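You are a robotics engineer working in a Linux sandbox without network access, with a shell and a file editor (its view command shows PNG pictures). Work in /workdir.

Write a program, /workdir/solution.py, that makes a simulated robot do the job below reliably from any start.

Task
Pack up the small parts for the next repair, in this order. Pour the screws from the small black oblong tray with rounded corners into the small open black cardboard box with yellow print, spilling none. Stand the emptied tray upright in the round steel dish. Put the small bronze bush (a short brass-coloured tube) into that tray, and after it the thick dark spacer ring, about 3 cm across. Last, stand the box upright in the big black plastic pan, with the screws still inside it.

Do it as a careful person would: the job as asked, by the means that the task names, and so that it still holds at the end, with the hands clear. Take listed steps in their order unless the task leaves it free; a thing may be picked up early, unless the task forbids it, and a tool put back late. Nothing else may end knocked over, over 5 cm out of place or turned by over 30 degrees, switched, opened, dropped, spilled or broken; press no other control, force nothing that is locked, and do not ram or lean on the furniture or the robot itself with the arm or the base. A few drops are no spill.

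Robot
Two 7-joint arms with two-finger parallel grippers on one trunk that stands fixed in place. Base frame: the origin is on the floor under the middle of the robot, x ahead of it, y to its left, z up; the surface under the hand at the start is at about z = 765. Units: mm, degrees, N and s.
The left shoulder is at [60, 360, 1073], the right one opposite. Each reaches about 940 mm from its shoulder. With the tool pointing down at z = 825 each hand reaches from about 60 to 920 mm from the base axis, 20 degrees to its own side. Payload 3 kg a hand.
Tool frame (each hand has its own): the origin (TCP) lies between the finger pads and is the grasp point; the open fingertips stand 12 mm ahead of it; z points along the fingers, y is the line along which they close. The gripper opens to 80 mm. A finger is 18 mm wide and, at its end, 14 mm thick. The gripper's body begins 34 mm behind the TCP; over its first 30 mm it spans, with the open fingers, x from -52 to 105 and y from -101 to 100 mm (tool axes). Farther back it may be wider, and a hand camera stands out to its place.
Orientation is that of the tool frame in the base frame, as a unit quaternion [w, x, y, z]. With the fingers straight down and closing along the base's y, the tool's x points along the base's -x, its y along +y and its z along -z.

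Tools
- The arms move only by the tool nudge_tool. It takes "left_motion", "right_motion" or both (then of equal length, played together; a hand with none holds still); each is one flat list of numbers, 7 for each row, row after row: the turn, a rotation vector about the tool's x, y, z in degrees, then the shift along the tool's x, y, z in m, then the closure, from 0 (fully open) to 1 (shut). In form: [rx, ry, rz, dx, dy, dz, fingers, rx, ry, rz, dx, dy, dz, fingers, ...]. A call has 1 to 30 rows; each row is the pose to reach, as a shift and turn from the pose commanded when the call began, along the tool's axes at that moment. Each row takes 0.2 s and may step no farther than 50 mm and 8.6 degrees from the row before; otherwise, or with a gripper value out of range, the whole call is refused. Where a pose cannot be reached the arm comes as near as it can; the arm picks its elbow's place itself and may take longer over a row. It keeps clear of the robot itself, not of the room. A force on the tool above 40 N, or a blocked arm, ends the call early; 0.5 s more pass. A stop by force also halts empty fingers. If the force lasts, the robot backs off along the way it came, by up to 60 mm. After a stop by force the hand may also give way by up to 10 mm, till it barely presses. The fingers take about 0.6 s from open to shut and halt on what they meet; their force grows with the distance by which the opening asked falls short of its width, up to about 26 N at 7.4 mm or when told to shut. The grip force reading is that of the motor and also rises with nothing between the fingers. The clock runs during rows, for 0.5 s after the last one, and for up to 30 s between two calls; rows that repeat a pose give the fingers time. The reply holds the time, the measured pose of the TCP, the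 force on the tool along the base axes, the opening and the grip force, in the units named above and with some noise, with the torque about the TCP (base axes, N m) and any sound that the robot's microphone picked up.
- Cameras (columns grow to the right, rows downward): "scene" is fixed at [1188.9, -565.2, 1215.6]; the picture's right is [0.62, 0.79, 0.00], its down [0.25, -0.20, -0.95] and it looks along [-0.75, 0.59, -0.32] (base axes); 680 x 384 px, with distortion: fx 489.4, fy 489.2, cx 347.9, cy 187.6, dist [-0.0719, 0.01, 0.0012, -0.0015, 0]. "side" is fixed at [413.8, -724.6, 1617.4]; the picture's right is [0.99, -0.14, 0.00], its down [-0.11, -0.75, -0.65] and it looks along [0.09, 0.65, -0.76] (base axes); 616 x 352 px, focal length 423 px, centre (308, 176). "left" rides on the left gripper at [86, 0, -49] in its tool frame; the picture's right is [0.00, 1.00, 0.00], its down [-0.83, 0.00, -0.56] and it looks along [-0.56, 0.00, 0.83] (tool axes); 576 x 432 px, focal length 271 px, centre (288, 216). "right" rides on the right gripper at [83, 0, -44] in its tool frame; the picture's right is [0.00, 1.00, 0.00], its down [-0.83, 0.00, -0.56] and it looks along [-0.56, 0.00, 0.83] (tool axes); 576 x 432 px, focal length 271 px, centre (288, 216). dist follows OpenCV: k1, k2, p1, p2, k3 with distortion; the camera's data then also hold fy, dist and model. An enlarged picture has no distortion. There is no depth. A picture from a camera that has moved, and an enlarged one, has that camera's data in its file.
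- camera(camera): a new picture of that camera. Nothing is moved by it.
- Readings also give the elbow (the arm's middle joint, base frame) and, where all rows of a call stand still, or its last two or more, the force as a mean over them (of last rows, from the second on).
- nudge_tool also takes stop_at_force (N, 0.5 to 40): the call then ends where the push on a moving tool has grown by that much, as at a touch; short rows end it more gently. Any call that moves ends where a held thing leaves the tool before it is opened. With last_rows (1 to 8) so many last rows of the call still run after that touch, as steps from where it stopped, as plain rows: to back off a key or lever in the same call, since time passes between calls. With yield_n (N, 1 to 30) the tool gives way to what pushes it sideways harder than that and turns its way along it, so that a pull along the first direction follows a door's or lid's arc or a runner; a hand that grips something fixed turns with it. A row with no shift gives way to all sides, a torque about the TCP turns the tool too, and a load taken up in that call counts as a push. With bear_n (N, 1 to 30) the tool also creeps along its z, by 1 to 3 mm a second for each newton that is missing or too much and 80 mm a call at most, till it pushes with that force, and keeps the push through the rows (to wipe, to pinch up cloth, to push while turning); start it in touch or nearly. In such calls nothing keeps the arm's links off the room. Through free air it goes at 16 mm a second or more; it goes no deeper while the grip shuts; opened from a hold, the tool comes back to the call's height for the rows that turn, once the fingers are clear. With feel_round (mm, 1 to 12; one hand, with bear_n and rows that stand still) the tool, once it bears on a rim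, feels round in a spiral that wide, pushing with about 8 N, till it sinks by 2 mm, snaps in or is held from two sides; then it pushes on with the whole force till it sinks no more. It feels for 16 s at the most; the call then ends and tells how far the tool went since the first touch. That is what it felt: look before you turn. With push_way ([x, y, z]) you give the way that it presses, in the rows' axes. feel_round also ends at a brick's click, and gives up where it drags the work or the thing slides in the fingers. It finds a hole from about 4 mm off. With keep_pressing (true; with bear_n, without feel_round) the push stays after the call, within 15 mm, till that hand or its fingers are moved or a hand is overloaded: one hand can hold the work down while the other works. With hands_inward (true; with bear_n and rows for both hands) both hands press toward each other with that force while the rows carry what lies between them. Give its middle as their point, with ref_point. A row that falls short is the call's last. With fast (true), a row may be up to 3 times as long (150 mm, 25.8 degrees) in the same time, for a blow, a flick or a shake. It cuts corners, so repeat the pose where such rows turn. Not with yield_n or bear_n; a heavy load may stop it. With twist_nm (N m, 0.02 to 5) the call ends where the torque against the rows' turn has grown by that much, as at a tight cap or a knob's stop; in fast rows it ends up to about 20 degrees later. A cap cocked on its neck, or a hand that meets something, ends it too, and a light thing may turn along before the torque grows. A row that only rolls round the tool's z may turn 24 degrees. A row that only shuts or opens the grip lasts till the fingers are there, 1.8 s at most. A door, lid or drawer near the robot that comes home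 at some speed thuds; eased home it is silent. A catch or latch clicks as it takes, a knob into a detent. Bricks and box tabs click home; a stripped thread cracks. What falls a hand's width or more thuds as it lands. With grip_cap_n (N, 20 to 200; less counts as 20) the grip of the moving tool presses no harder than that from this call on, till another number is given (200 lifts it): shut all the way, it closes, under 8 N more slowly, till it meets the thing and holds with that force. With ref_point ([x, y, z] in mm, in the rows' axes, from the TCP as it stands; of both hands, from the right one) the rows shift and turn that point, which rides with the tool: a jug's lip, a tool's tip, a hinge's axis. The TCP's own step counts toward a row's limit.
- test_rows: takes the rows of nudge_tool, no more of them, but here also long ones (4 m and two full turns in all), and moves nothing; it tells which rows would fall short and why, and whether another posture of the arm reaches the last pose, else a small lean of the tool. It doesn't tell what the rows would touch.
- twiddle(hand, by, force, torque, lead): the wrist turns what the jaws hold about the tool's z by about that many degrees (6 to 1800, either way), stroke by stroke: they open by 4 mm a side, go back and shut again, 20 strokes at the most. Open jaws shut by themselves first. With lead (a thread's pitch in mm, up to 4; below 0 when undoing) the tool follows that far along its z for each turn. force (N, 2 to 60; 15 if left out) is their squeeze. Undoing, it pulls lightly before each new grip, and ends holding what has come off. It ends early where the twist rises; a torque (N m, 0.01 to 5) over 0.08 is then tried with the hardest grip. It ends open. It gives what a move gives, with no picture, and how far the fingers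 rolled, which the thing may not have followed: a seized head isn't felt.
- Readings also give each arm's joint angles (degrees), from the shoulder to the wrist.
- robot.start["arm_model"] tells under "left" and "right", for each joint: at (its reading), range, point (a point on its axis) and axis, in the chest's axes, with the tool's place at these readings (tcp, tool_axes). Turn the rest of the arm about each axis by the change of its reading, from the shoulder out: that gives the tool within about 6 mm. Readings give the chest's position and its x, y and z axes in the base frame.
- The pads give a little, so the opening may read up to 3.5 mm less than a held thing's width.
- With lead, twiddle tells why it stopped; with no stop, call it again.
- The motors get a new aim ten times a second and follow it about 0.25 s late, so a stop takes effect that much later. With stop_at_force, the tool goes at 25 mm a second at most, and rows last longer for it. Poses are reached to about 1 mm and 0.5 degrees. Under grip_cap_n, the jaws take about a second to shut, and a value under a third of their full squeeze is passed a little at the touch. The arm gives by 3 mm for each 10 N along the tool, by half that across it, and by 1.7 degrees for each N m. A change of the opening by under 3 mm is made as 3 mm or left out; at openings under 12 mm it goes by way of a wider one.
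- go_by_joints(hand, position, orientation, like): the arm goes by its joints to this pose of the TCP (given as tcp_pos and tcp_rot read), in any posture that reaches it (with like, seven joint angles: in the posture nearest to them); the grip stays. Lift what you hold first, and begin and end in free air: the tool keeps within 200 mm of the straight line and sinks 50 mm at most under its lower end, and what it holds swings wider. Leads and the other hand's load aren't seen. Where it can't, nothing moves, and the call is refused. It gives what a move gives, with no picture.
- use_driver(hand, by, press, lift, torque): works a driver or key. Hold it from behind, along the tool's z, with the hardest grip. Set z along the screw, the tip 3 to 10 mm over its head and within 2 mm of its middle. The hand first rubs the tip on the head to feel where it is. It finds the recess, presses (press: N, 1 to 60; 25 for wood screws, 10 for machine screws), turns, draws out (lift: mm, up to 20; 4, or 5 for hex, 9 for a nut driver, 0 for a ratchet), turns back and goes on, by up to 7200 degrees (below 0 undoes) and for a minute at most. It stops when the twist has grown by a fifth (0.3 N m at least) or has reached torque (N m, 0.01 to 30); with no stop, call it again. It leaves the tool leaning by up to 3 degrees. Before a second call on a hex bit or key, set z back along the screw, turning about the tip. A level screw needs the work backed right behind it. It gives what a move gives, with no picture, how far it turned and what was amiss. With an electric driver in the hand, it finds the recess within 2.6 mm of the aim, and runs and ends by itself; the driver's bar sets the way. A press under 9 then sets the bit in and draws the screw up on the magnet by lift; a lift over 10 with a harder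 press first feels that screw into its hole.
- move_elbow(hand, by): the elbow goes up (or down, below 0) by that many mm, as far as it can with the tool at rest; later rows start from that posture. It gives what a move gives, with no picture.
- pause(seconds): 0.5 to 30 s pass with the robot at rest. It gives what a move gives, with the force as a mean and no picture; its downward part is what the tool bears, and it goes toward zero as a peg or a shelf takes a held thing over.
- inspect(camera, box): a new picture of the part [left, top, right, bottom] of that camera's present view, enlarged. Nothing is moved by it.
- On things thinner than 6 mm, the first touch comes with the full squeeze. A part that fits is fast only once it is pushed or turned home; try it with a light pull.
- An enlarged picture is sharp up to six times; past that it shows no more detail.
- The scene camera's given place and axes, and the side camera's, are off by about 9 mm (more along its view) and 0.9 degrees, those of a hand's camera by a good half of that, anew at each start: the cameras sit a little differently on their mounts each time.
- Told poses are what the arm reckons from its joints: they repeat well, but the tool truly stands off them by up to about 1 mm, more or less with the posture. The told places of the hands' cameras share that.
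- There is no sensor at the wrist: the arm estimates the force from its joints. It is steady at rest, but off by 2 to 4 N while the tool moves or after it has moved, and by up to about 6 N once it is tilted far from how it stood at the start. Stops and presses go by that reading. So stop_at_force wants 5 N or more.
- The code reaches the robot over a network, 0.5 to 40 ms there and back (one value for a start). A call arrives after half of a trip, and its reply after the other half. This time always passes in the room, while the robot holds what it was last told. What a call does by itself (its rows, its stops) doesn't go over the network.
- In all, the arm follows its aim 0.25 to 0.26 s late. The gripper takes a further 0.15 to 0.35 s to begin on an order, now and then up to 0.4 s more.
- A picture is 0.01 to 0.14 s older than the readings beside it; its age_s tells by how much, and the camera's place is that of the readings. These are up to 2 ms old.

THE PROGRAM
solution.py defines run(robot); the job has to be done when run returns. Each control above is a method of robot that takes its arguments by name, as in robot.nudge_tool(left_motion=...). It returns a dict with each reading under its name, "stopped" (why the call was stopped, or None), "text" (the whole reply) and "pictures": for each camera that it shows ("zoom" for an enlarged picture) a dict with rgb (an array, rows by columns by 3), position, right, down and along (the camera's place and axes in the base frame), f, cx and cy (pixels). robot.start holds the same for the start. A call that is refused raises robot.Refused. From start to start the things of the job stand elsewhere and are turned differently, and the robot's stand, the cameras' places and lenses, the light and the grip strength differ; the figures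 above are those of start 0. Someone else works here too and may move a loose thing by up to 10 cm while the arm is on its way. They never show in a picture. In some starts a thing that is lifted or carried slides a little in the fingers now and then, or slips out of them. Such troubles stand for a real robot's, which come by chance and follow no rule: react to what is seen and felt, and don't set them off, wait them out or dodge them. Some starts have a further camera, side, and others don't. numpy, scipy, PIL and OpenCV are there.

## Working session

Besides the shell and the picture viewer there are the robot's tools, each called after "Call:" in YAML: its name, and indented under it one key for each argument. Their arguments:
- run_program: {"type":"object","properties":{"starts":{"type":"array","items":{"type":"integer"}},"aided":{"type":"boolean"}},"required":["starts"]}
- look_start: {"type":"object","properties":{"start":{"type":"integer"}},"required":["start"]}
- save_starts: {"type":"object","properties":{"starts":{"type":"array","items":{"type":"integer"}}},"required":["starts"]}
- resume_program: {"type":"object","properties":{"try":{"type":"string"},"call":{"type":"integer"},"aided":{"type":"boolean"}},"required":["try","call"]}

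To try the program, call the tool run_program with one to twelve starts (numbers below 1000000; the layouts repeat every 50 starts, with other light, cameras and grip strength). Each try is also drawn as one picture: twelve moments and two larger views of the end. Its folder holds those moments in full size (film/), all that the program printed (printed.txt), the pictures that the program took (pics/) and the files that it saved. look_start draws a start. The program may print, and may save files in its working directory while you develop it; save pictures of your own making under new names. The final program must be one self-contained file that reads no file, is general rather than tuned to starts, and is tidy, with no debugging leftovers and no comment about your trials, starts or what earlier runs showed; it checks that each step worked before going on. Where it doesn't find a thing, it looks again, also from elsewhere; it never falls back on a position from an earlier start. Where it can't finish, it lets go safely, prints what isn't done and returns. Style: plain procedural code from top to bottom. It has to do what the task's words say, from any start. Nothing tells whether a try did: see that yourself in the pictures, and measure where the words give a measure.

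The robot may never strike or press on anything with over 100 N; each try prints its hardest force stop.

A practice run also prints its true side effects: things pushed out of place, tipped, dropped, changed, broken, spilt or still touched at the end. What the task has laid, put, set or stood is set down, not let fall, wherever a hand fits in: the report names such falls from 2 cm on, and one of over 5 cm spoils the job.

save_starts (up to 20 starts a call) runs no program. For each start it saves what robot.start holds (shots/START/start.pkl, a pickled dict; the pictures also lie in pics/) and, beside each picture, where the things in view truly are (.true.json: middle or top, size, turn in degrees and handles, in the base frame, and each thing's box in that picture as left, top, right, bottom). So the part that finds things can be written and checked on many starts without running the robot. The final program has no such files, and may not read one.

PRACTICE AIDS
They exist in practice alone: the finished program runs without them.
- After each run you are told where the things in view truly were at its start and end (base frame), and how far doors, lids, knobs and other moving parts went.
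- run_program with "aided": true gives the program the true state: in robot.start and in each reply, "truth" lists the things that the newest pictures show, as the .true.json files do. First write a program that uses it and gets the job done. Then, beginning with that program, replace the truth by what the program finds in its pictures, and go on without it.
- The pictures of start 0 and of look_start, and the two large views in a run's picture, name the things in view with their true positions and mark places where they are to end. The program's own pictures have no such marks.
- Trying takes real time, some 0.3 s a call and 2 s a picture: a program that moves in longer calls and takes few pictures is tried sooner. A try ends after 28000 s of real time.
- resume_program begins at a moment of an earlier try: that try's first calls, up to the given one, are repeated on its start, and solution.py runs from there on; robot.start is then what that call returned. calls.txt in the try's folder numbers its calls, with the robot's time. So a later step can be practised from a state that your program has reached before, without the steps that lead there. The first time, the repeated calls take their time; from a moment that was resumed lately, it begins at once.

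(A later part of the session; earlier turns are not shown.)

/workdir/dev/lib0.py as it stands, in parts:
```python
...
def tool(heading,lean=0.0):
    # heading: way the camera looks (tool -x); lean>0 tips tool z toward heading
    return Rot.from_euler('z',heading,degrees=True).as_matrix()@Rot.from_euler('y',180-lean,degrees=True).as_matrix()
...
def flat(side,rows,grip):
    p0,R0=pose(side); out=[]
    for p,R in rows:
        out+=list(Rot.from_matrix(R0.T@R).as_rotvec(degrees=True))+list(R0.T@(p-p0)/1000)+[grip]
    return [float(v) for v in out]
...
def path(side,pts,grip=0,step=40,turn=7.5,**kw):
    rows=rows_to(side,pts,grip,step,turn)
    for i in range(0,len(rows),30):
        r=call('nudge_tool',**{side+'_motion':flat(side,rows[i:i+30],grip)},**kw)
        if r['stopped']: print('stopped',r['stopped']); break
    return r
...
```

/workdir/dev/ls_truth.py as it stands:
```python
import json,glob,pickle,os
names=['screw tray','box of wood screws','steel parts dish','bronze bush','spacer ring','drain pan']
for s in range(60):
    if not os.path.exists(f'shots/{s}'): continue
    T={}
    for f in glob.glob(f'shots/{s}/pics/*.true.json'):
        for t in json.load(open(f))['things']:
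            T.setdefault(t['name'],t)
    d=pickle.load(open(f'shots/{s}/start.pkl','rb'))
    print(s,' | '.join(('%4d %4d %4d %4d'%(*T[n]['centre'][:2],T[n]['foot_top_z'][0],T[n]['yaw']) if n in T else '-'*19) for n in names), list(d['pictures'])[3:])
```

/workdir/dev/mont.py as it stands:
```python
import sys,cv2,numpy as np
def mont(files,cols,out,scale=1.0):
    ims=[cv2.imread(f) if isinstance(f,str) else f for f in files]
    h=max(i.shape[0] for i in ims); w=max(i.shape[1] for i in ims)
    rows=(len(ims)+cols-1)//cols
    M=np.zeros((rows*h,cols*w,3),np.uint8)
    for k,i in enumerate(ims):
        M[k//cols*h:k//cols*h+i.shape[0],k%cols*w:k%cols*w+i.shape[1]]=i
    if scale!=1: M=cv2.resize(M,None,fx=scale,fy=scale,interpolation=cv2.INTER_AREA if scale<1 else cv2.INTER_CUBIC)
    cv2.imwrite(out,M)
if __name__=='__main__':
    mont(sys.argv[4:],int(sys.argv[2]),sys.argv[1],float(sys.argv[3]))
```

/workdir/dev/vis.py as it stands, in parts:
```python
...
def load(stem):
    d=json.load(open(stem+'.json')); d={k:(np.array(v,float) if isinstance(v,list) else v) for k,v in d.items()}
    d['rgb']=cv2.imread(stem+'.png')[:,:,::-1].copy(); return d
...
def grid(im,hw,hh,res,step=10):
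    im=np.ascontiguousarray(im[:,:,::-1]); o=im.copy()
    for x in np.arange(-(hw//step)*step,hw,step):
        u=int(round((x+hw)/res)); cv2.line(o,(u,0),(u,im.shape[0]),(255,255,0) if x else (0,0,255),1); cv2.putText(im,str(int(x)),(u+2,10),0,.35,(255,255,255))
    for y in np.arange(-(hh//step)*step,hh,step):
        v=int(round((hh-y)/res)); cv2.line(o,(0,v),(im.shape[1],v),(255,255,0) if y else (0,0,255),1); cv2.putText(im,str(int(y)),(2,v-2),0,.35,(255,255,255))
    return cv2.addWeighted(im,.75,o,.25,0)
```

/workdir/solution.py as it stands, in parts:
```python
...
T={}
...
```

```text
truly, at the start (base frame, mm): screw tray middle [850.0, 24.0, 776.0], turned -28.0 degrees; box of wood screws middle [383.0, -37.0, 786.0], turned 62.0 degrees; screw middle [838.0, 22.0, 772.0], turned -4.0 degrees; screw middle [874.0, 9.0, 772.0], turned 46.0 degrees; steel parts dish middle [276.0, 186.0, 781.0], turned 94.0 degrees; bronze bush middle [220.0, -179.0, 769.0], turned 94.0 degrees; spacer ring middle [442.0, 411.0, 766.0], turned -67.0 degrees; drain pan middle [344.0, -411.0, 789.0], turned 99.0 degrees; compressor shaft middle [576.0, 254.0, 878.0], turned to -0.0 degrees (shut 0.0, open 360.0); compressor middle [580.0, 261.0, 820.0], turned -90.0 degrees; cold chisel middle [629.0, 183.0, 770.0], turned 1.0 degrees; clutch plate middle [744.0, 286.0, 775.0], turned -80.0 degrees; short socket middle [715.0, 161.0, 776.0], turned 5.0 degrees; socket wrench middle [534.0, 150.0, 768.0], turned 4.0 degrees; 8 mm spanner middle [661.0, 124.0, 767.0], turned 147.0 degrees; hook pick middle [597.0, 119.0, 769.0], turned -32.0 degrees
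truly, at the end (base frame, mm): screw tray middle [850.0, 24.0, 776.0], turned -28.0 degrees; box of wood screws middle [383.0, -37.0, 786.0], turned 62.0 degrees; screw middle [825.0, 42.0, 772.0], turned 76.0 degrees; screw middle [838.0, 22.0, 772.0], turned -4.0 degrees; screw middle [858.0, 30.0, 772.0], turned 146.0 degrees; screw middle [874.0, 9.0, 772.0], turned 46.0 degrees; steel parts dish middle [276.0, 186.0, 781.0], turned 94.0 degrees; bronze bush middle [220.0, -179.0, 769.0], turned 94.0 degrees; spacer ring middle [442.0, 411.0, 766.0], turned -67.0 degrees; drain pan middle [344.0, -411.0, 789.0], turned 99.0 degrees; puller left jaw middle [765.0, 8.0, 773.0], turned to -0.0 degrees (shut -8.0, open 30.0); short socket middle [715.0, 161.0, 776.0], turned 5.0 degrees; circlip middle [752.0, 153.0, 766.0], turned -150.0 degrees; thrust washer middle [688.0, 2.0, 766.0], turned -90.0 degrees; puller screw middle [804.0, -37.0, 774.0], turned to -0.0 degrees (shut 0.0, open 360.0); bearing puller middle [808.0, -37.0, 774.0], turned 179.0 degrees
truly, parts that move: compressor shaft turns from 0 (shut) to 360 (open) degrees: -0 at the start, -0 to -0 on the way, -0 at the end; puller left jaw turns from -8 (shut) to 30 (open) degrees: -0 at the start, -0 to -0 on the way, -0 at the end; straight circlip pliers handle turns from 0 (shut) to 32 (open) degrees: 0 at the start, 0 to 0 on the way, 0 at the end; long nose pliers handle turns from 0 (shut) to 32 (open) degrees: 0 at the start, 0 to 0 on the way, 0 at the end; puller tip slides from -50 (shut) to 20 (open) mm: -0 at the start, -0 to -0 on the way, -0 at the end; puller right jaw turns from -8 (shut) to 30 (open) degrees: -0 at the start, -0 to -0 on the way, -0 at the end; puller screw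 turns from 0 (shut) to 360 (open) degrees: -0 at the start, -0 to -0 on the way, -0 at the end
drain pan {'name': 'drain pan', 'centre': [344.0, -411.0, 789.0], 'size': [220.0, 160.0, 58.0], 'yaw': 99.0, 'tilt': 0, 'foot_top_z': [760.0, 818.0]}
box of wood screws {'name': 'box of wood screws', 'centre': [383.0, -37.0, 786.0], 'size': [112.0, 72.0, 52.0], 'yaw': 62.0, 'tilt': 0, 'foot_top_z': [760.0, 812.0]}
bronze bush {'name': 'bronze bush', 'centre': [220.0, -179.0, 769.0], 'size': [18.0, 18.0, 18.0], 'yaw': 94.0, 'tilt': 0, 'foot_top_z': [760.0, 778.0]}
steel parts dish {'name': 'steel parts dish', 'centre': [276.0, 186.0, 781.0], 'size': [150.0, 146.0, 42.0], 'yaw': 94.0, 'tilt': 0, 'foot_top_z': [760.0, 802.0]}
spacer ring {'name': 'spacer ring', 'centre': [442.0, 411.0, 766.0], 'size': [34.0, 34.0, 12.0], 'yaw': -67.0, 'tilt': 0, 'foot_top_z': [760.0, 772.0]}

start 8: the program ran to its end; ended at 51 s after 36 calls; force stops 0; side effects: none; picture: runs/006_start8/film.png
truly, at the start (base frame, mm): screw tray middle [900.0, 74.0, 776.0], turned -28.0 degrees; box of wood screws middle [334.0, -89.0, 786.0], turned -43.0 degrees; steel parts dish middle [389.0, 96.0, 781.0], turned -116.0 degrees; bronze bush middle [477.0, -117.0, 769.0], turned -26.0 degrees; spacer ring middle [432.0, 509.0, 766.0], turned -89.0 degrees; drain pan middle [415.0, -390.0, 789.0], turned -99.0 degrees; compressor shaft middle [626.0, 304.0, 878.0], turned to -0.0 degrees (shut 0.0, open 360.0); compressor middle [630.0, 311.0, 820.0], turned -90.0 degrees; screwdriver middle [720.0, -101.0, 778.0], turned 17.0 degrees; cold chisel middle [679.0, 233.0, 770.0], turned 1.0 degrees; socket wrench middle [584.0, 200.0, 768.0], turned 4.0 degrees; hook pick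 middle [647.0, 169.0, 769.0], turned -32.0 degrees; short socket middle [765.0, 211.0, 776.0], turned 5.0 degrees; 8 mm spanner middle [711.0, 174.0, 767.0], turned 147.0 degrees; long nose pliers handle middle [732.0, -128.0, 770.0], turned to 0.0 degrees (shut 0.0, open 32.0); long nose pliers middle [745.0, -141.0, 770.0], turned 14.0 degrees
truly, at the end (base frame, mm): screw tray middle [900.0, 74.0, 776.0], turned -28.0 degrees; box of wood screws middle [334.0, -89.0, 786.0], turned -43.0 degrees; screw middle [875.0, 92.0, 772.0], turned 76.0 degrees; screw middle [888.0, 72.0, 772.0], turned -4.0 degrees; screw middle [908.0, 80.0, 772.0], turned 146.0 degrees; screw middle [924.0, 59.0, 772.0], turned 46.0 degrees; steel parts dish middle [389.0, 96.0, 781.0], turned -116.0 degrees; bronze bush middle [477.0, -117.0, 769.0], turned -26.0 degrees; spacer ring middle [432.0, 509.0, 766.0], turned -89.0 degrees; drain pan middle [415.0, -390.0, 789.0], turned -99.0 degrees; puller left jaw middle [815.0, 58.0, 773.0], turned to -0.0 degrees (shut -8.0, open 30.0); short socket middle [765.0, 211.0, 776.0], turned 5.0 degrees; circlip middle [802.0, 203.0, 766.0], turned -150.0 degrees; thrust washer middle [738.0, 52.0, 766.0], turned -90.0 degrees; puller screw middle [854.0, 13.0, 774.0], turned to -0.0 degrees (shut 0.0, open 360.0); puller tip middle [753.0, 15.0, 774.0], slid to -0.0 (shut -50.0, open 20.0)
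truly, parts that move: compressor shaft turns from 0 (shut) to 360 (open) degrees: -0 at the start, -0 to -0 on the way, -0 at the end; long nose pliers handle turns from 0 (shut) to 32 (open) degrees: 0 at the start, 0 to 0 on the way, 0 at the end; puller left jaw turns from -8 (shut) to 30 (open) degrees: -0 at the start, -0 to -0 on the way, -0 at the end; puller tip slides from -50 (shut) to 20 (open) mm: -0 at the start, -0 to -0 on the way, -0 at the end; puller screw turns from 0 (shut) to 360 (open) degrees: -0 at the start, -0 to -0 on the way, -0 at the end; puller right jaw turns from -8 (shut) to 30 (open) degrees: -0 at the start, -0 to -0 on the way, -0 at the end; straight circlip pliers handle turns from 0 (shut) to 32 (open) degrees: 0 at the start, 0 to 0 on the way, 0 at the end
drain pan {'name': 'drain pan', 'centre': [415.0, -390.0, 789.0], 'size': [220.0, 160.0, 58.0], 'yaw': -99.0, 'tilt': 0, 'foot_top_z': [760.0, 818.0]}
box of wood screws {'name': 'box of wood screws', 'centre': [334.0, -89.0, 786.0], 'size': [112.0, 72.0, 52.0], 'yaw': -43.0, 'tilt': 0, 'foot_top_z': [760.0, 812.0]}
bronze bush {'name': 'bronze bush', 'centre': [477.0, -117.0, 769.0], 'size': [18.0, 18.0, 18.0], 'yaw': -26.0, 'tilt': 0, 'foot_top_z': [760.0, 778.0]}
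steel parts dish {'name': 'steel parts dish', 'centre': [389.0, 96.0, 781.0], 'size': [150.0, 146.0, 42.0], 'yaw': -116.0, 'tilt': 0, 'foot_top_z': [760.0, 802.0]}
spacer ring {'name': 'spacer ring', 'centre': [432.0, 509.0, 766.0], 'size': [34.0, 34.0, 12.0], 'yaw': -89.0, 'tilt': 0, 'foot_top_z': [760.0, 772.0]}

start 9: the program ran to its end; ended at 50 s after 36 calls; force stops 0; side effects: none; picture: runs/006_start9/film.png
truly, at the start (base frame, mm): screw tray middle [900.0, 24.0, 776.0], turned -28.0 degrees; box of wood screws middle [510.0, -114.0, 786.0], turned -105.0 degrees; screw middle [875.0, 42.0, 772.0], turned 76.0 degrees; screw middle [888.0, 22.0, 772.0], turned -4.0 degrees; screw middle [908.0, 30.0, 772.0], turned 146.0 degrees; steel parts dish middle [321.0, 159.0, 781.0], turned -90.0 degrees; bronze bush middle [383.0, -107.0, 769.0], turned 119.0 degrees; spacer ring middle [485.0, 365.0, 766.0], turned 31.0 degrees; drain pan middle [361.0, -503.0, 789.0], turned 85.0 degrees; compressor shaft middle [626.0, 254.0, 878.0], turned to -0.0 degrees (shut 0.0, open 360.0); compressor middle [630.0, 261.0, 820.0], turned -90.0 degrees; cold chisel middle [679.0, 184.0, 770.0], turned 1.0 degrees; socket wrench middle [584.0, 150.0, 768.0], turned 4.0 degrees; hook pick middle [647.0, 119.0, 769.0], turned -32.0 degrees; short socket middle [765.0, 161.0, 776.0], turned 5.0 degrees; 8 mm spanner middle [711.0, 124.0, 767.0], turned 147.0 degrees
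truly, at the end (base frame, mm): screw tray middle [900.0, 24.0, 776.0], turned -28.0 degrees; box of wood screws middle [510.0, -114.0, 786.0], turned -105.0 degrees; screw middle [875.0, 42.0, 772.0], turned 76.0 degrees; screw middle [888.0, 22.0, 772.0], turned -4.0 degrees; screw middle [908.0, 30.0, 772.0], turned 146.0 degrees; screw middle [924.0, 9.0, 772.0], turned 46.0 degrees; steel parts dish middle [321.0, 159.0, 781.0], turned -90.0 degrees; bronze bush middle [383.0, -107.0, 769.0], turned 119.0 degrees; spacer ring middle [485.0, 365.0, 766.0], turned 31.0 degrees; drain pan middle [361.0, -503.0, 789.0], turned 85.0 degrees; puller left jaw middle [815.0, 9.0, 773.0], turned to -0.0 degrees (shut -8.0, open 30.0); short socket middle [765.0, 161.0, 776.0], turned 5.0 degrees; circlip middle [802.0, 153.0, 766.0], turned -150.0 degrees; thrust washer middle [738.0, 2.0, 766.0], turned -90.0 degrees; puller screw middle [854.0, -37.0, 774.0], turned to -0.0 degrees (shut 0.0, open 360.0); bearing puller middle [858.0, -37.0, 774.0], turned 179.0 degrees
truly, parts that move: compressor shaft turns from 0 (shut) to 360 (open) degrees: -0 at the start, -0 to -0 on the way, -0 at the end; long nose pliers handle turns from 0 (shut) to 32 (open) degrees: 0 at the start, 0 to 0 on the way, 0 at the end; puller tip slides from -50 (shut) to 20 (open) mm: -0 at the start, -0 to -0 on the way, -0 at the end; puller right jaw turns from -8 (shut) to 30 (open) degrees: -0 at the start, -0 to -0 on the way, -0 at the end; puller left jaw turns from -8 (shut) to 30 (open) degrees: -0 at the start, -0 to -0 on the way, -0 at the end; puller screw turns from 0 (shut) to 360 (open) degrees: -0 at the start, -0 to -0 on the way, -0 at the end
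drain pan {'name': 'drain pan', 'centre': [361.0, -503.0, 789.0], 'size': [220.0, 160.0, 58.0], 'yaw': 85.0, 'tilt': 0, 'foot_top_z': [760.0, 818.0]}
box of wood screws {'name': 'box of wood screws', 'centre': [510.0, -114.0, 786.0], 'size': [112.0, 72.0, 52.0], 'yaw': -105.0, 'tilt': 0, 'foot_top_z': [760.0, 812.0]}
bronze bush {'name': 'bronze bush', 'centre': [383.0, -107.0, 769.0], 'size': [18.0, 18.0, 18.0], 'yaw': 119.0, 'tilt': 0, 'foot_top_z': [760.0, 778.0]}
steel parts dish {'name': 'steel parts dish', 'centre': [321.0, 159.0, 781.0], 'size': [150.0, 146.0, 42.0], 'yaw': -90.0, 'tilt': 0, 'foot_top_z': [760.0, 802.0]}
spacer ring {'name': 'spacer ring', 'centre': [485.0, 365.0, 766.0], 'size': [34.0, 34.0, 12.0], 'yaw': 31.0, 'tilt': 0, 'foot_top_z': [760.0, 772.0]}

start 10: the program ran to its end; ended at 47 s after 33 calls; force stops 0; side effects: none; picture: runs/006_start10/film.png
truly, at the start (base frame, mm): screw tray middle [900.0, 74.0, 776.0], turned -28.0 degrees; box of wood screws middle [411.0, -96.0, 786.0], turned -169.0 degrees; steel parts dish middle [353.0, 155.0, 781.0], turned 52.0 degrees; bronze bush middle [484.0, 110.0, 769.0], turned -103.0 degrees; spacer ring middle [373.0, 488.0, 766.0], turned -152.0 degrees; drain pan middle [386.0, -429.0, 789.0], turned 158.0 degrees; compressor shaft middle [626.0, 304.0, 878.0], turned to -0.0 degrees (shut 0.0, open 360.0); compressor middle [630.0, 311.0, 820.0], turned -90.0 degrees; socket wrench middle [584.0, 200.0, 768.0], turned 4.0 degrees; hook pick middle [647.0, 169.0, 769.0], turned -32.0 degrees; cold chisel middle [679.0, 233.0, 770.0], turned 1.0 degrees; wire scrap middle [595.0, 84.0, 766.0], turned -82.0 degrees; 8 mm spanner middle [711.0, 174.0,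 767.0], turned 147.0 degrees; screwdriver middle [720.0, -101.0, 778.0], turned 17.0 degrees; extension bar middle [664.0, 44.0, 770.0], turned -164.0 degrees; long nose pliers handle middle [732.0, -128.0, 770.0], turned to 0.0 degrees (shut 0.0, open 32.0)
truly, at the end (base frame, mm): screw tray middle [900.0, 74.0, 776.0], turned -28.0 degrees; box of wood screws middle [411.0, -96.0, 786.0], turned -169.0 degrees; screw middle [875.0, 92.0, 772.0], turned 76.0 degrees; screw middle [888.0, 72.0, 772.0], turned -4.0 degrees; screw middle [908.0, 80.0, 772.0], turned 146.0 degrees; screw middle [924.0, 59.0, 772.0], turned 46.0 degrees; steel parts dish middle [353.0, 155.0, 781.0], turned 52.0 degrees; bronze bush middle [484.0, 110.0, 769.0], turned -103.0 degrees; spacer ring middle [373.0, 488.0, 766.0], turned -152.0 degrees; drain pan middle [386.0, -429.0, 789.0], turned 158.0 degrees; puller left jaw middle [815.0, 58.0, 773.0], turned to -0.0 degrees (shut -8.0, open 30.0); short socket middle [765.0, 211.0, 776.0], turned 5.0 degrees; circlip middle [802.0, 203.0, 766.0], turned -150.0 degrees; thrust washer middle [738.0, 52.0, 766.0], turned -90.0 degrees; puller screw middle [854.0, 13.0, 774.0], turned to -0.0 degrees (shut 0.0, open 360.0); bearing puller middle [858.0, 13.0, 774.0], turned 179.0 degrees
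truly, parts that move: compressor shaft turns from 0 (shut) to 360 (open) degrees: -0 at the start, -0 to -0 on the way, -0 at the end; long nose pliers handle turns from 0 (shut) to 32 (open) degrees: 0 at the start, 0 to 0 on the way, 0 at the end; puller left jaw turns from -8 (shut) to 30 (open) degrees: -0 at the start, -0 to -0 on the way, -0 at the end; puller tip slides from -50 (shut) to 20 (open) mm: -0 at the start, -0 to -0 on the way, -0 at the end; puller screw turns from 0 (shut) to 360 (open) degrees: -0 at the start, -0 to -0 on the way, -0 at the end; straight circlip pliers handle turns from 0 (shut) to 32 (open) degrees: 0 at the start, 0 to 0 on the way, 0 at the end; puller right jaw turns from -8 (shut) to 30 (open) degrees: -0 at the start, -0 to -0 on the way, -0 at the end
drain pan {'name': 'drain pan', 'centre': [386.0, -429.0, 789.0], 'size': [220.0, 160.0, 58.0], 'yaw': 158.0, 'tilt': 0, 'foot_top_z': [760.0, 818.0]}
box of wood screws {'name': 'box of wood screws', 'centre': [411.0, -96.0, 786.0], 'size': [112.0, 72.0, 52.0], 'yaw': -169.0, 'tilt': 0, 'foot_top_z': [760.0, 812.0]}
steel parts dish {'name': 'steel parts dish', 'centre': [353.0, 155.0, 781.0], 'size': [150.0, 146.0, 42.0], 'yaw': 52.0, 'tilt': 0, 'foot_top_z': [760.0, 802.0]}
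spacer ring {'name': 'spacer ring', 'centre': [373.0, 488.0, 766.0], 'size': [34.0, 34.0, 12.0], 'yaw': -152.0, 'tilt': 0, 'foot_top_z': [760.0, 772.0]}

start 11: the program ran to its end; ended at 48 s after 36 calls; force stops 0; side effects: none; picture: runs/006_start11/film.png
truly, at the start (base frame, mm): screw tray middle [900.0, -26.0, 776.0], turned -28.0 degrees; box of wood screws middle [421.0, -147.0, 786.0], turned 42.0 degrees; screw middle [888.0, -28.0, 772.0], turned -4.0 degrees; steel parts dish middle [339.0, 60.0, 781.0], turned 36.0 degrees; bronze bush middle [330.0, -134.0, 769.0], turned -147.0 degrees; spacer ring middle [287.0, 279.0, 766.0], turned -19.0 degrees; drain pan middle [395.0, -425.0, 789.0], turned -21.0 degrees; compressor shaft middle [626.0, 204.0, 878.0], turned to -0.0 degrees (shut 0.0, open 360.0); compressor middle [630.0, 211.0, 820.0], turned -90.0 degrees; screwdriver middle [720.0, -201.0, 778.0], turned 17.0 degrees; socket wrench middle [584.0, 100.0, 768.0], turned 4.0 degrees; cold chisel middle [679.0, 134.0, 770.0], turned 1.0 degrees; long nose pliers middle [745.0, -241.0, 770.0], turned 14.0 degrees; long nose pliers handle middle [732.0, -228.0, 770.0], turned to 0.0 degrees (shut 0.0, open 32.0); hook pick middle [647.0, 69.0, 769.0], turned -32.0 degrees; 8 mm spanner middle [711.0, 74.0, 767.0], turned 147.0 degrees
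truly, at the end (base frame, mm): screw tray middle [900.0, -26.0, 776.0], turned -28.0 degrees; box of wood screws middle [421.0, -147.0, 786.0], turned 42.0 degrees; screw middle [875.0, -8.0, 772.0], turned 76.0 degrees; screw middle [888.0, -28.0, 772.0], turned -4.0 degrees; screw middle [908.0, -20.0, 772.0], turned 146.0 degrees; screw middle [924.0, -41.0, 772.0], turned 46.0 degrees; steel parts dish middle [339.0, 60.0, 781.0], turned 36.0 degrees; bronze bush middle [330.0, -134.0, 769.0], turned -147.0 degrees; spacer ring middle [287.0, 279.0, 766.0], turned -19.0 degrees; drain pan middle [395.0, -425.0, 789.0], turned -21.0 degrees; short socket middle [765.0, 111.0, 776.0], turned 5.0 degrees; puller left jaw middle [815.0, -41.0, 773.0], turned to -0.0 degrees (shut -8.0, open 30.0); circlip middle [802.0, 103.0, 766.0], turned -150.0 degrees; 8 mm spanner middle [711.0, 74.0, 767.0], turned 147.0 degrees; thrust washer middle [738.0, -48.0, 766.0], turned -90.0 degrees; puller tip middle [753.0, -85.0, 774.0], slid to -0.0 (shut -50.0, open 20.0)
truly, parts that move: compressor shaft turns from 0 (shut) to 360 (open) degrees: -0 at the start, -0 to -0 on the way, -0 at the end; long nose pliers handle turns from 0 (shut) to 32 (open) degrees: 0 at the start, 0 to 0 on the way, 0 at the end; puller tip slides from -50 (shut) to 20 (open) mm: -0 at the start, -0 to -0 on the way, -0 at the end; puller right jaw turns from -8 (shut) to 30 (open) degrees: -0 at the start, -0 to -0 on the way, -0 at the end; puller left jaw turns from -8 (shut) to 30 (open) degrees: -0 at the start, -0 to -0 on the way, -0 at the end; puller screw turns from 0 (shut) to 360 (open) degrees: -0 at the start, -0 to -0 on the way, -0 at the end
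drain pan {'name': 'drain pan', 'centre': [395.0, -425.0, 789.0], 'size': [220.0, 160.0, 58.0], 'yaw': -21.0, 'tilt': 0, 'foot_top_z': [760.0, 818.0]}
box of wood screws {'name': 'box of wood screws', 'centre': [421.0, -147.0, 786.0], 'size': [112.0, 72.0, 52.0], 'yaw': 42.0, 'tilt': 0, 'foot_top_z': [760.0, 812.0]}
bronze bush {'name': 'bronze bush', 'centre': [330.0, -134.0, 769.0], 'size': [18.0, 18.0, 18.0], 'yaw': -147.0, 'tilt': 0, 'foot_top_z': [760.0, 778.0]}
steel parts dish {'name': 'steel parts dish', 'centre': [339.0, 60.0, 781.0], 'size': [150.0, 146.0, 42.0], 'yaw': 36.0, 'tilt': 0, 'foot_top_z': [760.0, 802.0]}
spacer ring {'name': 'spacer ring', 'centre': [287.0, 279.0, 766.0], 'size': [34.0, 34.0, 12.0], 'yaw': -19.0, 'tilt': 0, 'foot_top_z': [760.0, 772.0]}

start 12: the program ran to its end; ended at 50 s after 36 calls; force stops 0; side effects: none; picture: runs/006_start12/film.png
truly, at the start (base frame, mm): screw tray middle [900.0, -26.0, 776.0], turned -28.0 degrees; box of wood screws middle [427.0, -111.0, 786.0], turned 116.0 degrees; screw middle [875.0, -8.0, 772.0], turned 76.0 degrees; screw middle [908.0, -20.0, 772.0], turned 146.0 degrees; steel parts dish middle [390.0, 56.0, 781.0], turned -99.0 degrees; bronze bush middle [276.0, -271.0, 769.0], turned 37.0 degrees; spacer ring middle [402.0, 426.0, 766.0], turned 9.0 degrees; drain pan middle [364.0, -479.0, 789.0], turned 66.0 degrees; compressor shaft middle [626.0, 204.0, 878.0], turned to -0.0 degrees (shut 0.0, open 360.0); compressor middle [630.0, 211.0, 820.0], turned -90.0 degrees; socket wrench middle [584.0, 100.0, 768.0], turned 4.0 degrees; screwdriver middle [720.0, -201.0, 778.0], turned 17.0 degrees; cold chisel middle [679.0, 134.0, 770.0], turned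 1.0 degrees; hook pick middle [647.0, 69.0, 769.0], turned -32.0 degrees
truly, at the end (base frame, mm): screw tray middle [900.0, -26.0, 776.0], turned -28.0 degrees; box of wood screws middle [427.0, -111.0, 786.0], turned 116.0 degrees; screw middle [875.0, -8.0, 772.0], turned 76.0 degrees; screw middle [888.0, -28.0, 772.0], turned -4.0 degrees; screw middle [908.0, -20.0, 772.0], turned 146.0 degrees; screw middle [924.0, -41.0, 772.0], turned 46.0 degrees; steel parts dish middle [390.0, 56.0, 781.0], turned -99.0 degrees; bronze bush middle [276.0, -271.0, 769.0], turned 37.0 degrees; spacer ring middle [402.0, 426.0, 766.0], turned 9.0 degrees; drain pan middle [364.0, -479.0, 789.0], turned 66.0 degrees; short socket middle [765.0, 111.0, 776.0], turned 5.0 degrees; puller left jaw middle [815.0, -41.0, 773.0], turned to -0.0 degrees (shut -8.0, open 30.0); circlip middle [802.0, 103.0, 766.0], turned -150.0 degrees; 8 mm spanner middle [711.0, 74.0, 767.0], turned 147.0 degrees; thrust washer middle [738.0, -48.0, 766.0], turned -90.0 degrees; puller tip middle [753.0, -85.0, 774.0], slid to -0.0 (shut -50.0, open 20.0)
truly, parts that move: compressor shaft turns from 0 (shut) to 360 (open) degrees: -0 at the start, -0 to -0 on the way, -0 at the end; long nose pliers handle turns from 0 (shut) to 32 (open) degrees: 0 at the start, 0 to 0 on the way, 0 at the end; puller tip slides from -50 (shut) to 20 (open) mm: -0 at the start, -0 to -0 on the way, -0 at the end; puller left jaw turns from -8 (shut) to 30 (open) degrees: -0 at the start, -0 to -0 on the way, -0 at the end; puller screw turns from 0 (shut) to 360 (open) degrees: -0 at the start, -0 to -0 on the way, -0 at the end
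drain pan {'name': 'drain pan', 'centre': [364.0, -479.0, 789.0], 'size': [220.0, 160.0, 58.0], 'yaw': 66.0, 'tilt': 0, 'foot_top_z': [760.0, 818.0]}
box of wood screws {'name': 'box of wood screws', 'centre': [427.0, -111.0, 786.0], 'size': [112.0, 72.0, 52.0], 'yaw': 116.0, 'tilt': 0, 'foot_top_z': [760.0, 812.0]}
bronze bush {'name': 'bronze bush', 'centre': [276.0, -271.0, 769.0], 'size': [18.0, 18.0, 18.0], 'yaw': 37.0, 'tilt': 0, 'foot_top_z': [760.0, 778.0]}
steel parts dish {'name': 'steel parts dish', 'centre': [390.0, 56.0, 781.0], 'size': [150.0, 146.0, 42.0], 'yaw': -99.0, 'tilt': 0, 'foot_top_z': [760.0, 802.0]}
spacer ring {'name': 'spacer ring', 'centre': [402.0, 426.0, 766.0], 'size': [34.0, 34.0, 12.0], 'yaw': 9.0, 'tilt': 0, 'foot_top_z': [760.0, 772.0]}
```

```bash
ls /workdir/runs
```

```text
004_start0
005_start0
006_start1
006_start10
006_start11
006_start12
006_start2
006_start3
006_start4
006_start5
006_start6
006_start7
006_start8
006_start9
```

```bash
cd /workdir
python3 dev/mont.py /tmp/a.png 3 0.8 $(ls runs/006_start3/pics/*{left,right}.png | grep -v /000_ | sort | head -9)
```

```text
(no output)
```

View /tmp/a.png

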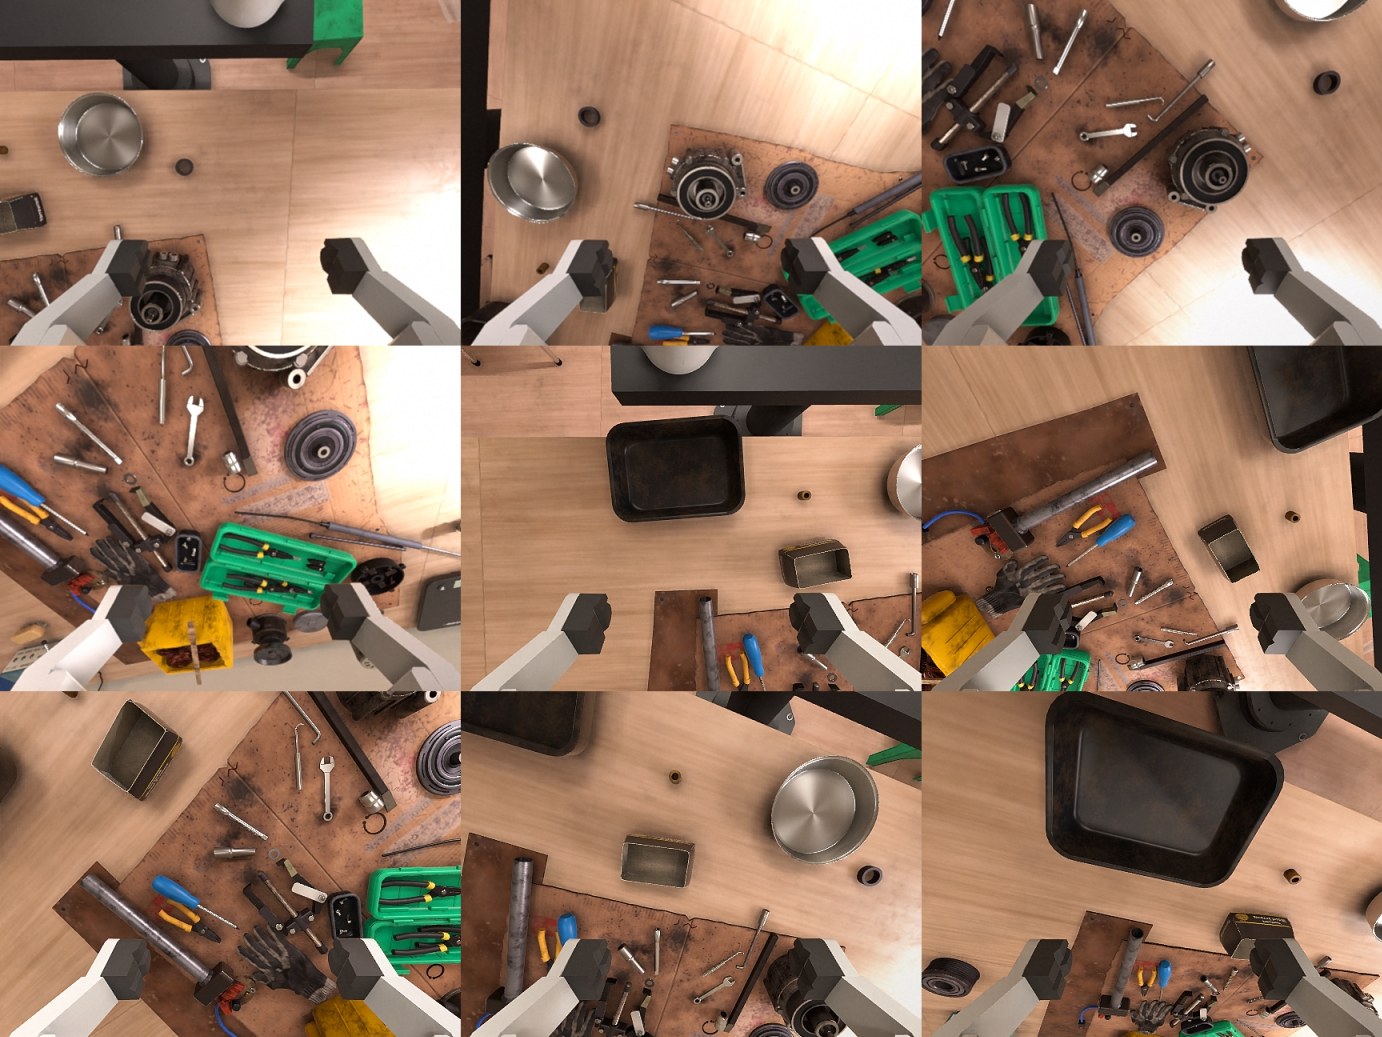

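```bash
cd /workdir; cat > dev/calib.py <<'E'
import sys; sys.path.insert(0,'dev')
import numpy as np, cv2, glob, pickle, time
from scipy.optimize import least_squares
from vis import load
TABLE=760.
def rot(v): return cv2.Rodrigues(np.asarray(v,float))[0]
def cam(P,side):
    return dict(side=side,rgb=P['rgb'],p=np.array(P['position'],float),R=np.array([P['right'],P['down'],P['along']],float).T,f=P['f'],c=np.array([P['cx'],P['cy']]))
def fixed(v,d): 
    return dict(v,p=v['p']+v['R']@d[:3],R=v['R']@rot(np.radians(d[3:])))
def project(v,X):
    d=(X-v['p'])@v['R']; return v['c']-.5+v['f']*d[...,:2]/np.maximum(d[...,2:],1e-3)
def plan(v,lo,hi,z,res):
    x,y=np.meshgrid(np.arange(lo[0],hi[0],res),np.arange(lo[1],hi[1],res))
    uv=project(v,np.dstack([x,y,np.full_like(x,z)])).astype(np.float32)
    h,w=v['rgb'].shape[:2]
    seen=(uv[...,0]>1)&(uv[...,0]<w-2)&(uv[...,1]>1)&(uv[...,1]<h-2)
    ray=(uv-v['c'])/v['f']
    seen&=~((ray[...,1]>.26)&(np.abs(ray[...,0])>.28))
    return cv2.remap(v['rgb'],uv[...,0],uv[...,1],cv2.INTER_LINEAR),seen
def tracks(views):
    lo,hi,res=np.array([200,-500]),np.array([1050,600]),1.4
    maps=[]
    for v in views:
        im,seen=plan(v,lo,hi,TABLE+5,res)
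        g=np.log(cv2.cvtColor(im,cv2.COLOR_RGB2GRAY).astype(np.float32)+20)
        g=cv2.GaussianBlur(g,(0,0),.9)-cv2.GaussianBlur(g,(0,0),8)
        maps.append((np.clip(128+200*g*seen,0,255).astype(np.uint8),cv2.erode(seen.astype(np.uint8),np.ones((15,15)))))
    out=[]
    for i,(a,ma) in enumerate(maps):
        pts=cv2.goodFeaturesToTrack(a,150,.02,12,mask=ma)
        if pts is None: continue
        rays=np.zeros((len(pts),len(views),3))
        for j,(b,mb) in enumerate(maps):
            q,ok,_=cv2.calcOpticalFlowPyrLK(a,b,pts,None,winSize=(15,15),maxLevel=2)
            for k in np.flatnonzero(ok):
                u,w=q[k,0]
                if 0<u<b.shape[1]-1 and 0<w<b.shape[0]-1 and mb[int(w),int(u)] and np.linalg.norm(q[k]-pts[k])<25:
                    like=cv2.matchTemplate(cv2.getRectSubPix(a,(15,15),tuple(map(float,pts[k,0]))),cv2.getRectSubPix(b,(15,15),(float(u),float(w))),cv2.TM_CCOEFF_NORMED)
                    if like[0,0]>.85:
                        d=(np.r_[lo+res*q[k,0],TABLE+5]-views[j]['p'])@views[j]['R']; rays[k,j]=d/np.linalg.norm(d)
        out.append(rays)
    rays=np.concatenate(out)
    return rays[(rays[...,2]>0).sum(1)>=3]
def calibrate(views):
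    rays=tracks(views)
    def solve(d):
        vs=[fixed(v,d[:6] if v['side']=='left' else d[6:]) for v in views]
        o=np.array([v['p'] for v in vs]); u=np.einsum('jab,kjb->kja',np.array([v['R'] for v in vs]),rays)
        use=rays[...,2]>0
        A=(np.eye(3)-u[...,:,None]*u[...,None,:])*use[...,None,None]
        X=np.linalg.solve(A.sum(1),np.einsum('kjab,jb->ka',A,o)[...,None])[...,0]
        e=np.einsum('kjab,kjb->kja',A,X[:,None]-o)
        return X,e/np.linalg.norm(X[:,None]-o,axis=2)[...,None]*400
    d=np.zeros(12); prior=np.tile([5,5,5,.5,.5,.5],2)
    for tol in (2.,.7,.7):
        use=rays[...,2]>0
        d=least_squares(lambda d:np.r_[solve(d)[1][use].ravel(),.5*d/prior],d,loss='soft_l1',f_scale=.3,x_scale=prior,max_nfev=12).x
        X,e=solve(d); keep=np.linalg.norm(e,axis=2).max(1)<tol*1.5
        rays=rays[keep]
    X,e=solve(d)
    return d,X,(rays[...,2]>0).sum(0),np.sqrt((e**2).sum()/(rays[...,2]>0).sum())
def getviews(s,run='006'):
    fs=sorted(f[:-4] for f in glob.glob(f'runs/{run}_start{s}/pics/*.png') if 'scene' not in f and 'side' not in f)
    vs=[]; side=None
    for f in fs:
        k=f.split('_')[-1]; side=k if k!='zoom' else side
        vs.append(dict(cam(load(f),side),zoom=k=='zoom',name=f))
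    return vs
if __name__=='__main__':
    D={}
    for s in range(1,13):
        vs=getviews(s); t=time.time()
        d,X,n,rms=calibrate(vs[:10]); D[s]=d
        h,b=np.histogram(X[:,2],np.arange(750,790,.5)); 
        print(s,d.round(1),len(X),n,'rms %.2f'%rms,'zmode',b[np.argmax(np.convolve(h,[1,2,1],'same'))]+.25,'t %.1f'%(time.time()-t))
    pickle.dump(D,open('dev/D.pkl','wb'))
E
python3 dev/calib.py
```

```text
1 [-2.9 -0.5 12.5  0.2  0.3 -0.3 -1.3 -1.7 -0.6 -0.4  0.1  0.1] 395 [270 209   6 190 290 267  23 145 214 110] rms 0.37 zmode 764.75 t 3.3
2 [-2.9 -1.8 -2.1 -0.7 -0.  -0.3 -3.   1.8 -5.8 -0.3 -0.  -0.2] 418 [285 235  39 215 250 244  39 174 251 118] rms 0.46 zmode 765.75 t 2.3
3 [-1.6  1.7 -1.5 -0.4 -0.2  0.6 -1.5  1.3  2.1 -0.  -0.6  0.4] 403 [302 149   9 175 243 286  29 174 256 107] rms 0.38 zmode 767.25 t 2.1
4 [-0.1 -4.7 -0.2 -0.2  0.1  0.3 -3.4 -1.2 -1.5  0.2  0.1  0.4] 477 [370 232  12 193 273 299  37 160 311 106] rms 0.39 zmode 765.25 t 2.9
5 [ -2.5   4.9 -10.4  -0.3   0.1  -0.6  -0.8   3.5  -0.7  -0.2   0.6  -0.3] 406 [253 226  12 192 288 305  19 142 242 101] rms 0.42 zmode 768.75 t 2.3
6 [ 1.2 -0.2  4.2  0.1  0.3 -0.   1.9 -4.5 -1.5 -0.2  0.8 -0.7] 376 [253 269   5 205 274 287   5 120 249  99] rms 0.47 zmode 763.75 t 2.9
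7 [ 6.1  3.4 -9.5 -0.  -0.   0.3 -2.7 -4.3 -6.  -0.   0.2 -0.3] 423 [307 198  25 213 235 256  43 135 264 125] rms 0.44 zmode 766.25 t 3.0
8 [-3.4  2.1 -3.5 -0.3  0.4  0.2  4.2  2.  -3.   0.3  0.   0.2] 437 [344 267  11 222 304 334  17 150 259 116] rms 0.39 zmode 764.75 t 3.1
9 [ 4.6  3.2 -4.1 -0.   0.1 -0.2 -2.   2.4  7.   0.   0.2  0.6] 433 [322 171   6 239 282 307  36 175 262 124] rms 0.36 zmode 765.25 t 2.8
10 [ 4.2  0.9 -0.3 -0.3 -0.4  0.  -4.   4.1  2.8  0.   0.3  0. ] 405 [270 294   5 210 296 299   6 134 243 102] rms 0.40 zmode 767.25 t 2.9
11 [ 0.9 -3.3 -5.9 -0.2  0.1  0.3 -0.2 -0.1 -3.6 -0.4  0.2  0.1] 456 [363 173   9 209 293 326  47 174 285 108] rms 0.39 zmode 765.75 t 2.5
12 [-3.6  1.1 -0.1 -0.   0.3 -0.6 -5.3 -0.5 18.4 -0.6  0.5 -0.3] 408 [316 188   6 181 227 278  38 159 233  99] rms 0.43 zmode 765.25 t 2.4
```

```bash
cd /workdir; python3 - <<'E'
import re
s=open('dev/calib.py').read()
s=s.replace("""    for tol in (2.,.7,.7):
        use=rays[...,2]>0
        d=least_squares(lambda d:np.r_[solve(d)[1][use].ravel(),.5*d/prior],d,loss='soft_l1',f_scale=.3,x_scale=prior,max_nfev=12).x
        X,e=solve(d); keep=np.linalg.norm(e,axis=2).max(1)<tol*1.5
        rays=rays[keep]
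""","""    flat=np.zeros(len(rays),bool)
    def res(d):
        X,e=solve(d); return np.r_[e[use].ravel(),.4*(X[flat,2]-765),.5*d/prior]
    for tol in (3.,1.2,1.2,1.2):
        use=rays[...,2]>0
        d=least_squares(res,d,loss='soft_l1',f_scale=.3,x_scale=prior,max_nfev=8).x
        X,e=solve(d); keep=np.linalg.norm(e,axis=2).max(1)<tol
        rays=rays[keep]; z=X[keep,2]
        near=np.abs(z[:,None]-z)<1.0; flat=near[np.argmax(near.sum(1)*(np.abs(z-765)<6))]
    print(flat.sum(),end=' ')
""")
open('dev/calib.py','w').write(s)
E
python3 dev/calib.py; python3 - <<'E'
import sys; sys.path.insert(0,'dev')
from calib import *; from vis import grid; from mont import mont
D=pickle.load(open('dev/D.pkl','rb'))
def orth(v,c,z,yaw,hw,hh,res):
    a=np.radians(yaw); ex=np.array([np.cos(a),np.sin(a),0]); ey=np.array([-np.sin(a),np.cos(a),0])
    u,w=np.meshgrid(np.arange(-hw,hw,res),np.arange(-hh,hh,res))
    uv=project(v,np.array([c[0],c[1],z])+u[...,None]*ex-w[...,None]*ey).astype(np.float32)
    return grid(cv2.remap(v['rgb'],uv[...,0],uv[...,1],cv2.INTER_LINEAR),hw,hh,res)
ims=[]
for s in (1,5,12):
    vs=getviews(s); vs=[fixed(v,D[s][:6] if v['side']=='left' else D[s][6:]) for v in vs]; T=pickle.load(open(f'runs/006_start{s}/T.pkl','rb'))
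    z=[v for v in vs if v['zoom']]
    ims+=[orth(z[-1],T['screw tray']['centre'],787,-28,60,40,.25),orth(z[-2],T['spacer ring']['centre'],772,0,30,20,.125),orth(z[0],T['box of wood screws']['centre'],812,T['box of wood screws']['yaw'],60,40,.25)]
mont(ims,3,'/tmp/a.png')
E
```

```text
93 1 [-2.9 -0.5 12.5  0.2  0.3 -0.3 -1.3 -1.7 -0.6 -0.4  0.1  0.1] 428 [290 232   7 205 311 285  26 160 237 121] rms 0.41 zmode 764.75 t 3.2
70 2 [-2.9 -1.9 -2.  -0.7 -0.  -0.3 -3.   1.8 -5.6 -0.3 -0.  -0.2] 459 [320 258  44 240 278 269  41 189 277 130] rms 0.49 zmode 765.25 t 3.0
138 3 [-1.7  1.2 -0.6 -0.4 -0.2  0.6 -1.6  1.6  3.2  0.1 -0.6  0.4] 438 [326 166   9 186 263 305  36 196 281 121] rms 0.44 zmode 765.75 t 3.0
64 4 [-0.2 -4.7 -0.  -0.2  0.1  0.3 -3.4 -1.2 -1.3  0.2  0.1  0.4] 492 [381 236  13 198 281 307  39 164 320 110] rms 0.40 zmode 764.75 t 4.9
76 5 [-2.7  4.6 -9.8 -0.3  0.1 -0.6 -0.7  4.   0.2 -0.1  0.6 -0.3] 435 [274 241  14 207 309 330  17 144 260 103] rms 0.46 zmode 767.25 t 4.0
82 6 [ 1.3 -0.   3.8  0.1  0.3 -0.   2.  -4.8 -2.1 -0.2  0.8 -0.7] 401 [269 291   5 218 293 301   7 133 267 106] rms 0.49 zmode 764.25 t 3.3
64 7 [ 6.1  3.3 -9.2 -0.  -0.   0.3 -2.7 -4.1 -5.5  0.   0.2 -0.3] 458 [330 221  25 230 258 276  45 151 290 134] rms 0.48 zmode 765.75 t 4.9
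95 8 [-3.4  2.1 -3.7 -0.3  0.4  0.2  4.2  2.  -3.2  0.3  0.1  0.2] 456 [360 276  12 236 318 349  18 159 272 122] rms 0.41 zmode 764.75 t 2.7
109 9 [ 4.6  3.2 -4.  -0.   0.1 -0.2 -2.1  2.4  7.1  0.   0.2  0.6] 451 [333 181   6 246 294 319  39 182 271 128] rms 0.38 zmode 765.25 t 2.1
100 10 [ 4.1  0.5  0.4 -0.3 -0.3  0.  -4.2  4.6  3.7  0.1  0.3  0. ] 423 [288 301   6 223 311 314   6 138 251 102] rms 0.42 zmode 766.25 t 2.2
108 11 [ 0.8 -3.4 -5.7 -0.2  0.1  0.3 -0.2 -0.  -3.4 -0.4  0.2  0.1] 490 [387 191  10 220 306 342  61 196 313 121] rms 0.44 zmode 765.25 t 2.3
115 12 [-3.7  1.1  0.1 -0.   0.3 -0.6 -5.4 -0.3 18.6 -0.5  0.5 -0.3] 435 [340 201   6 188 243 291  38 172 249 113] rms 0.46 zmode 764.75 t 2.2
```

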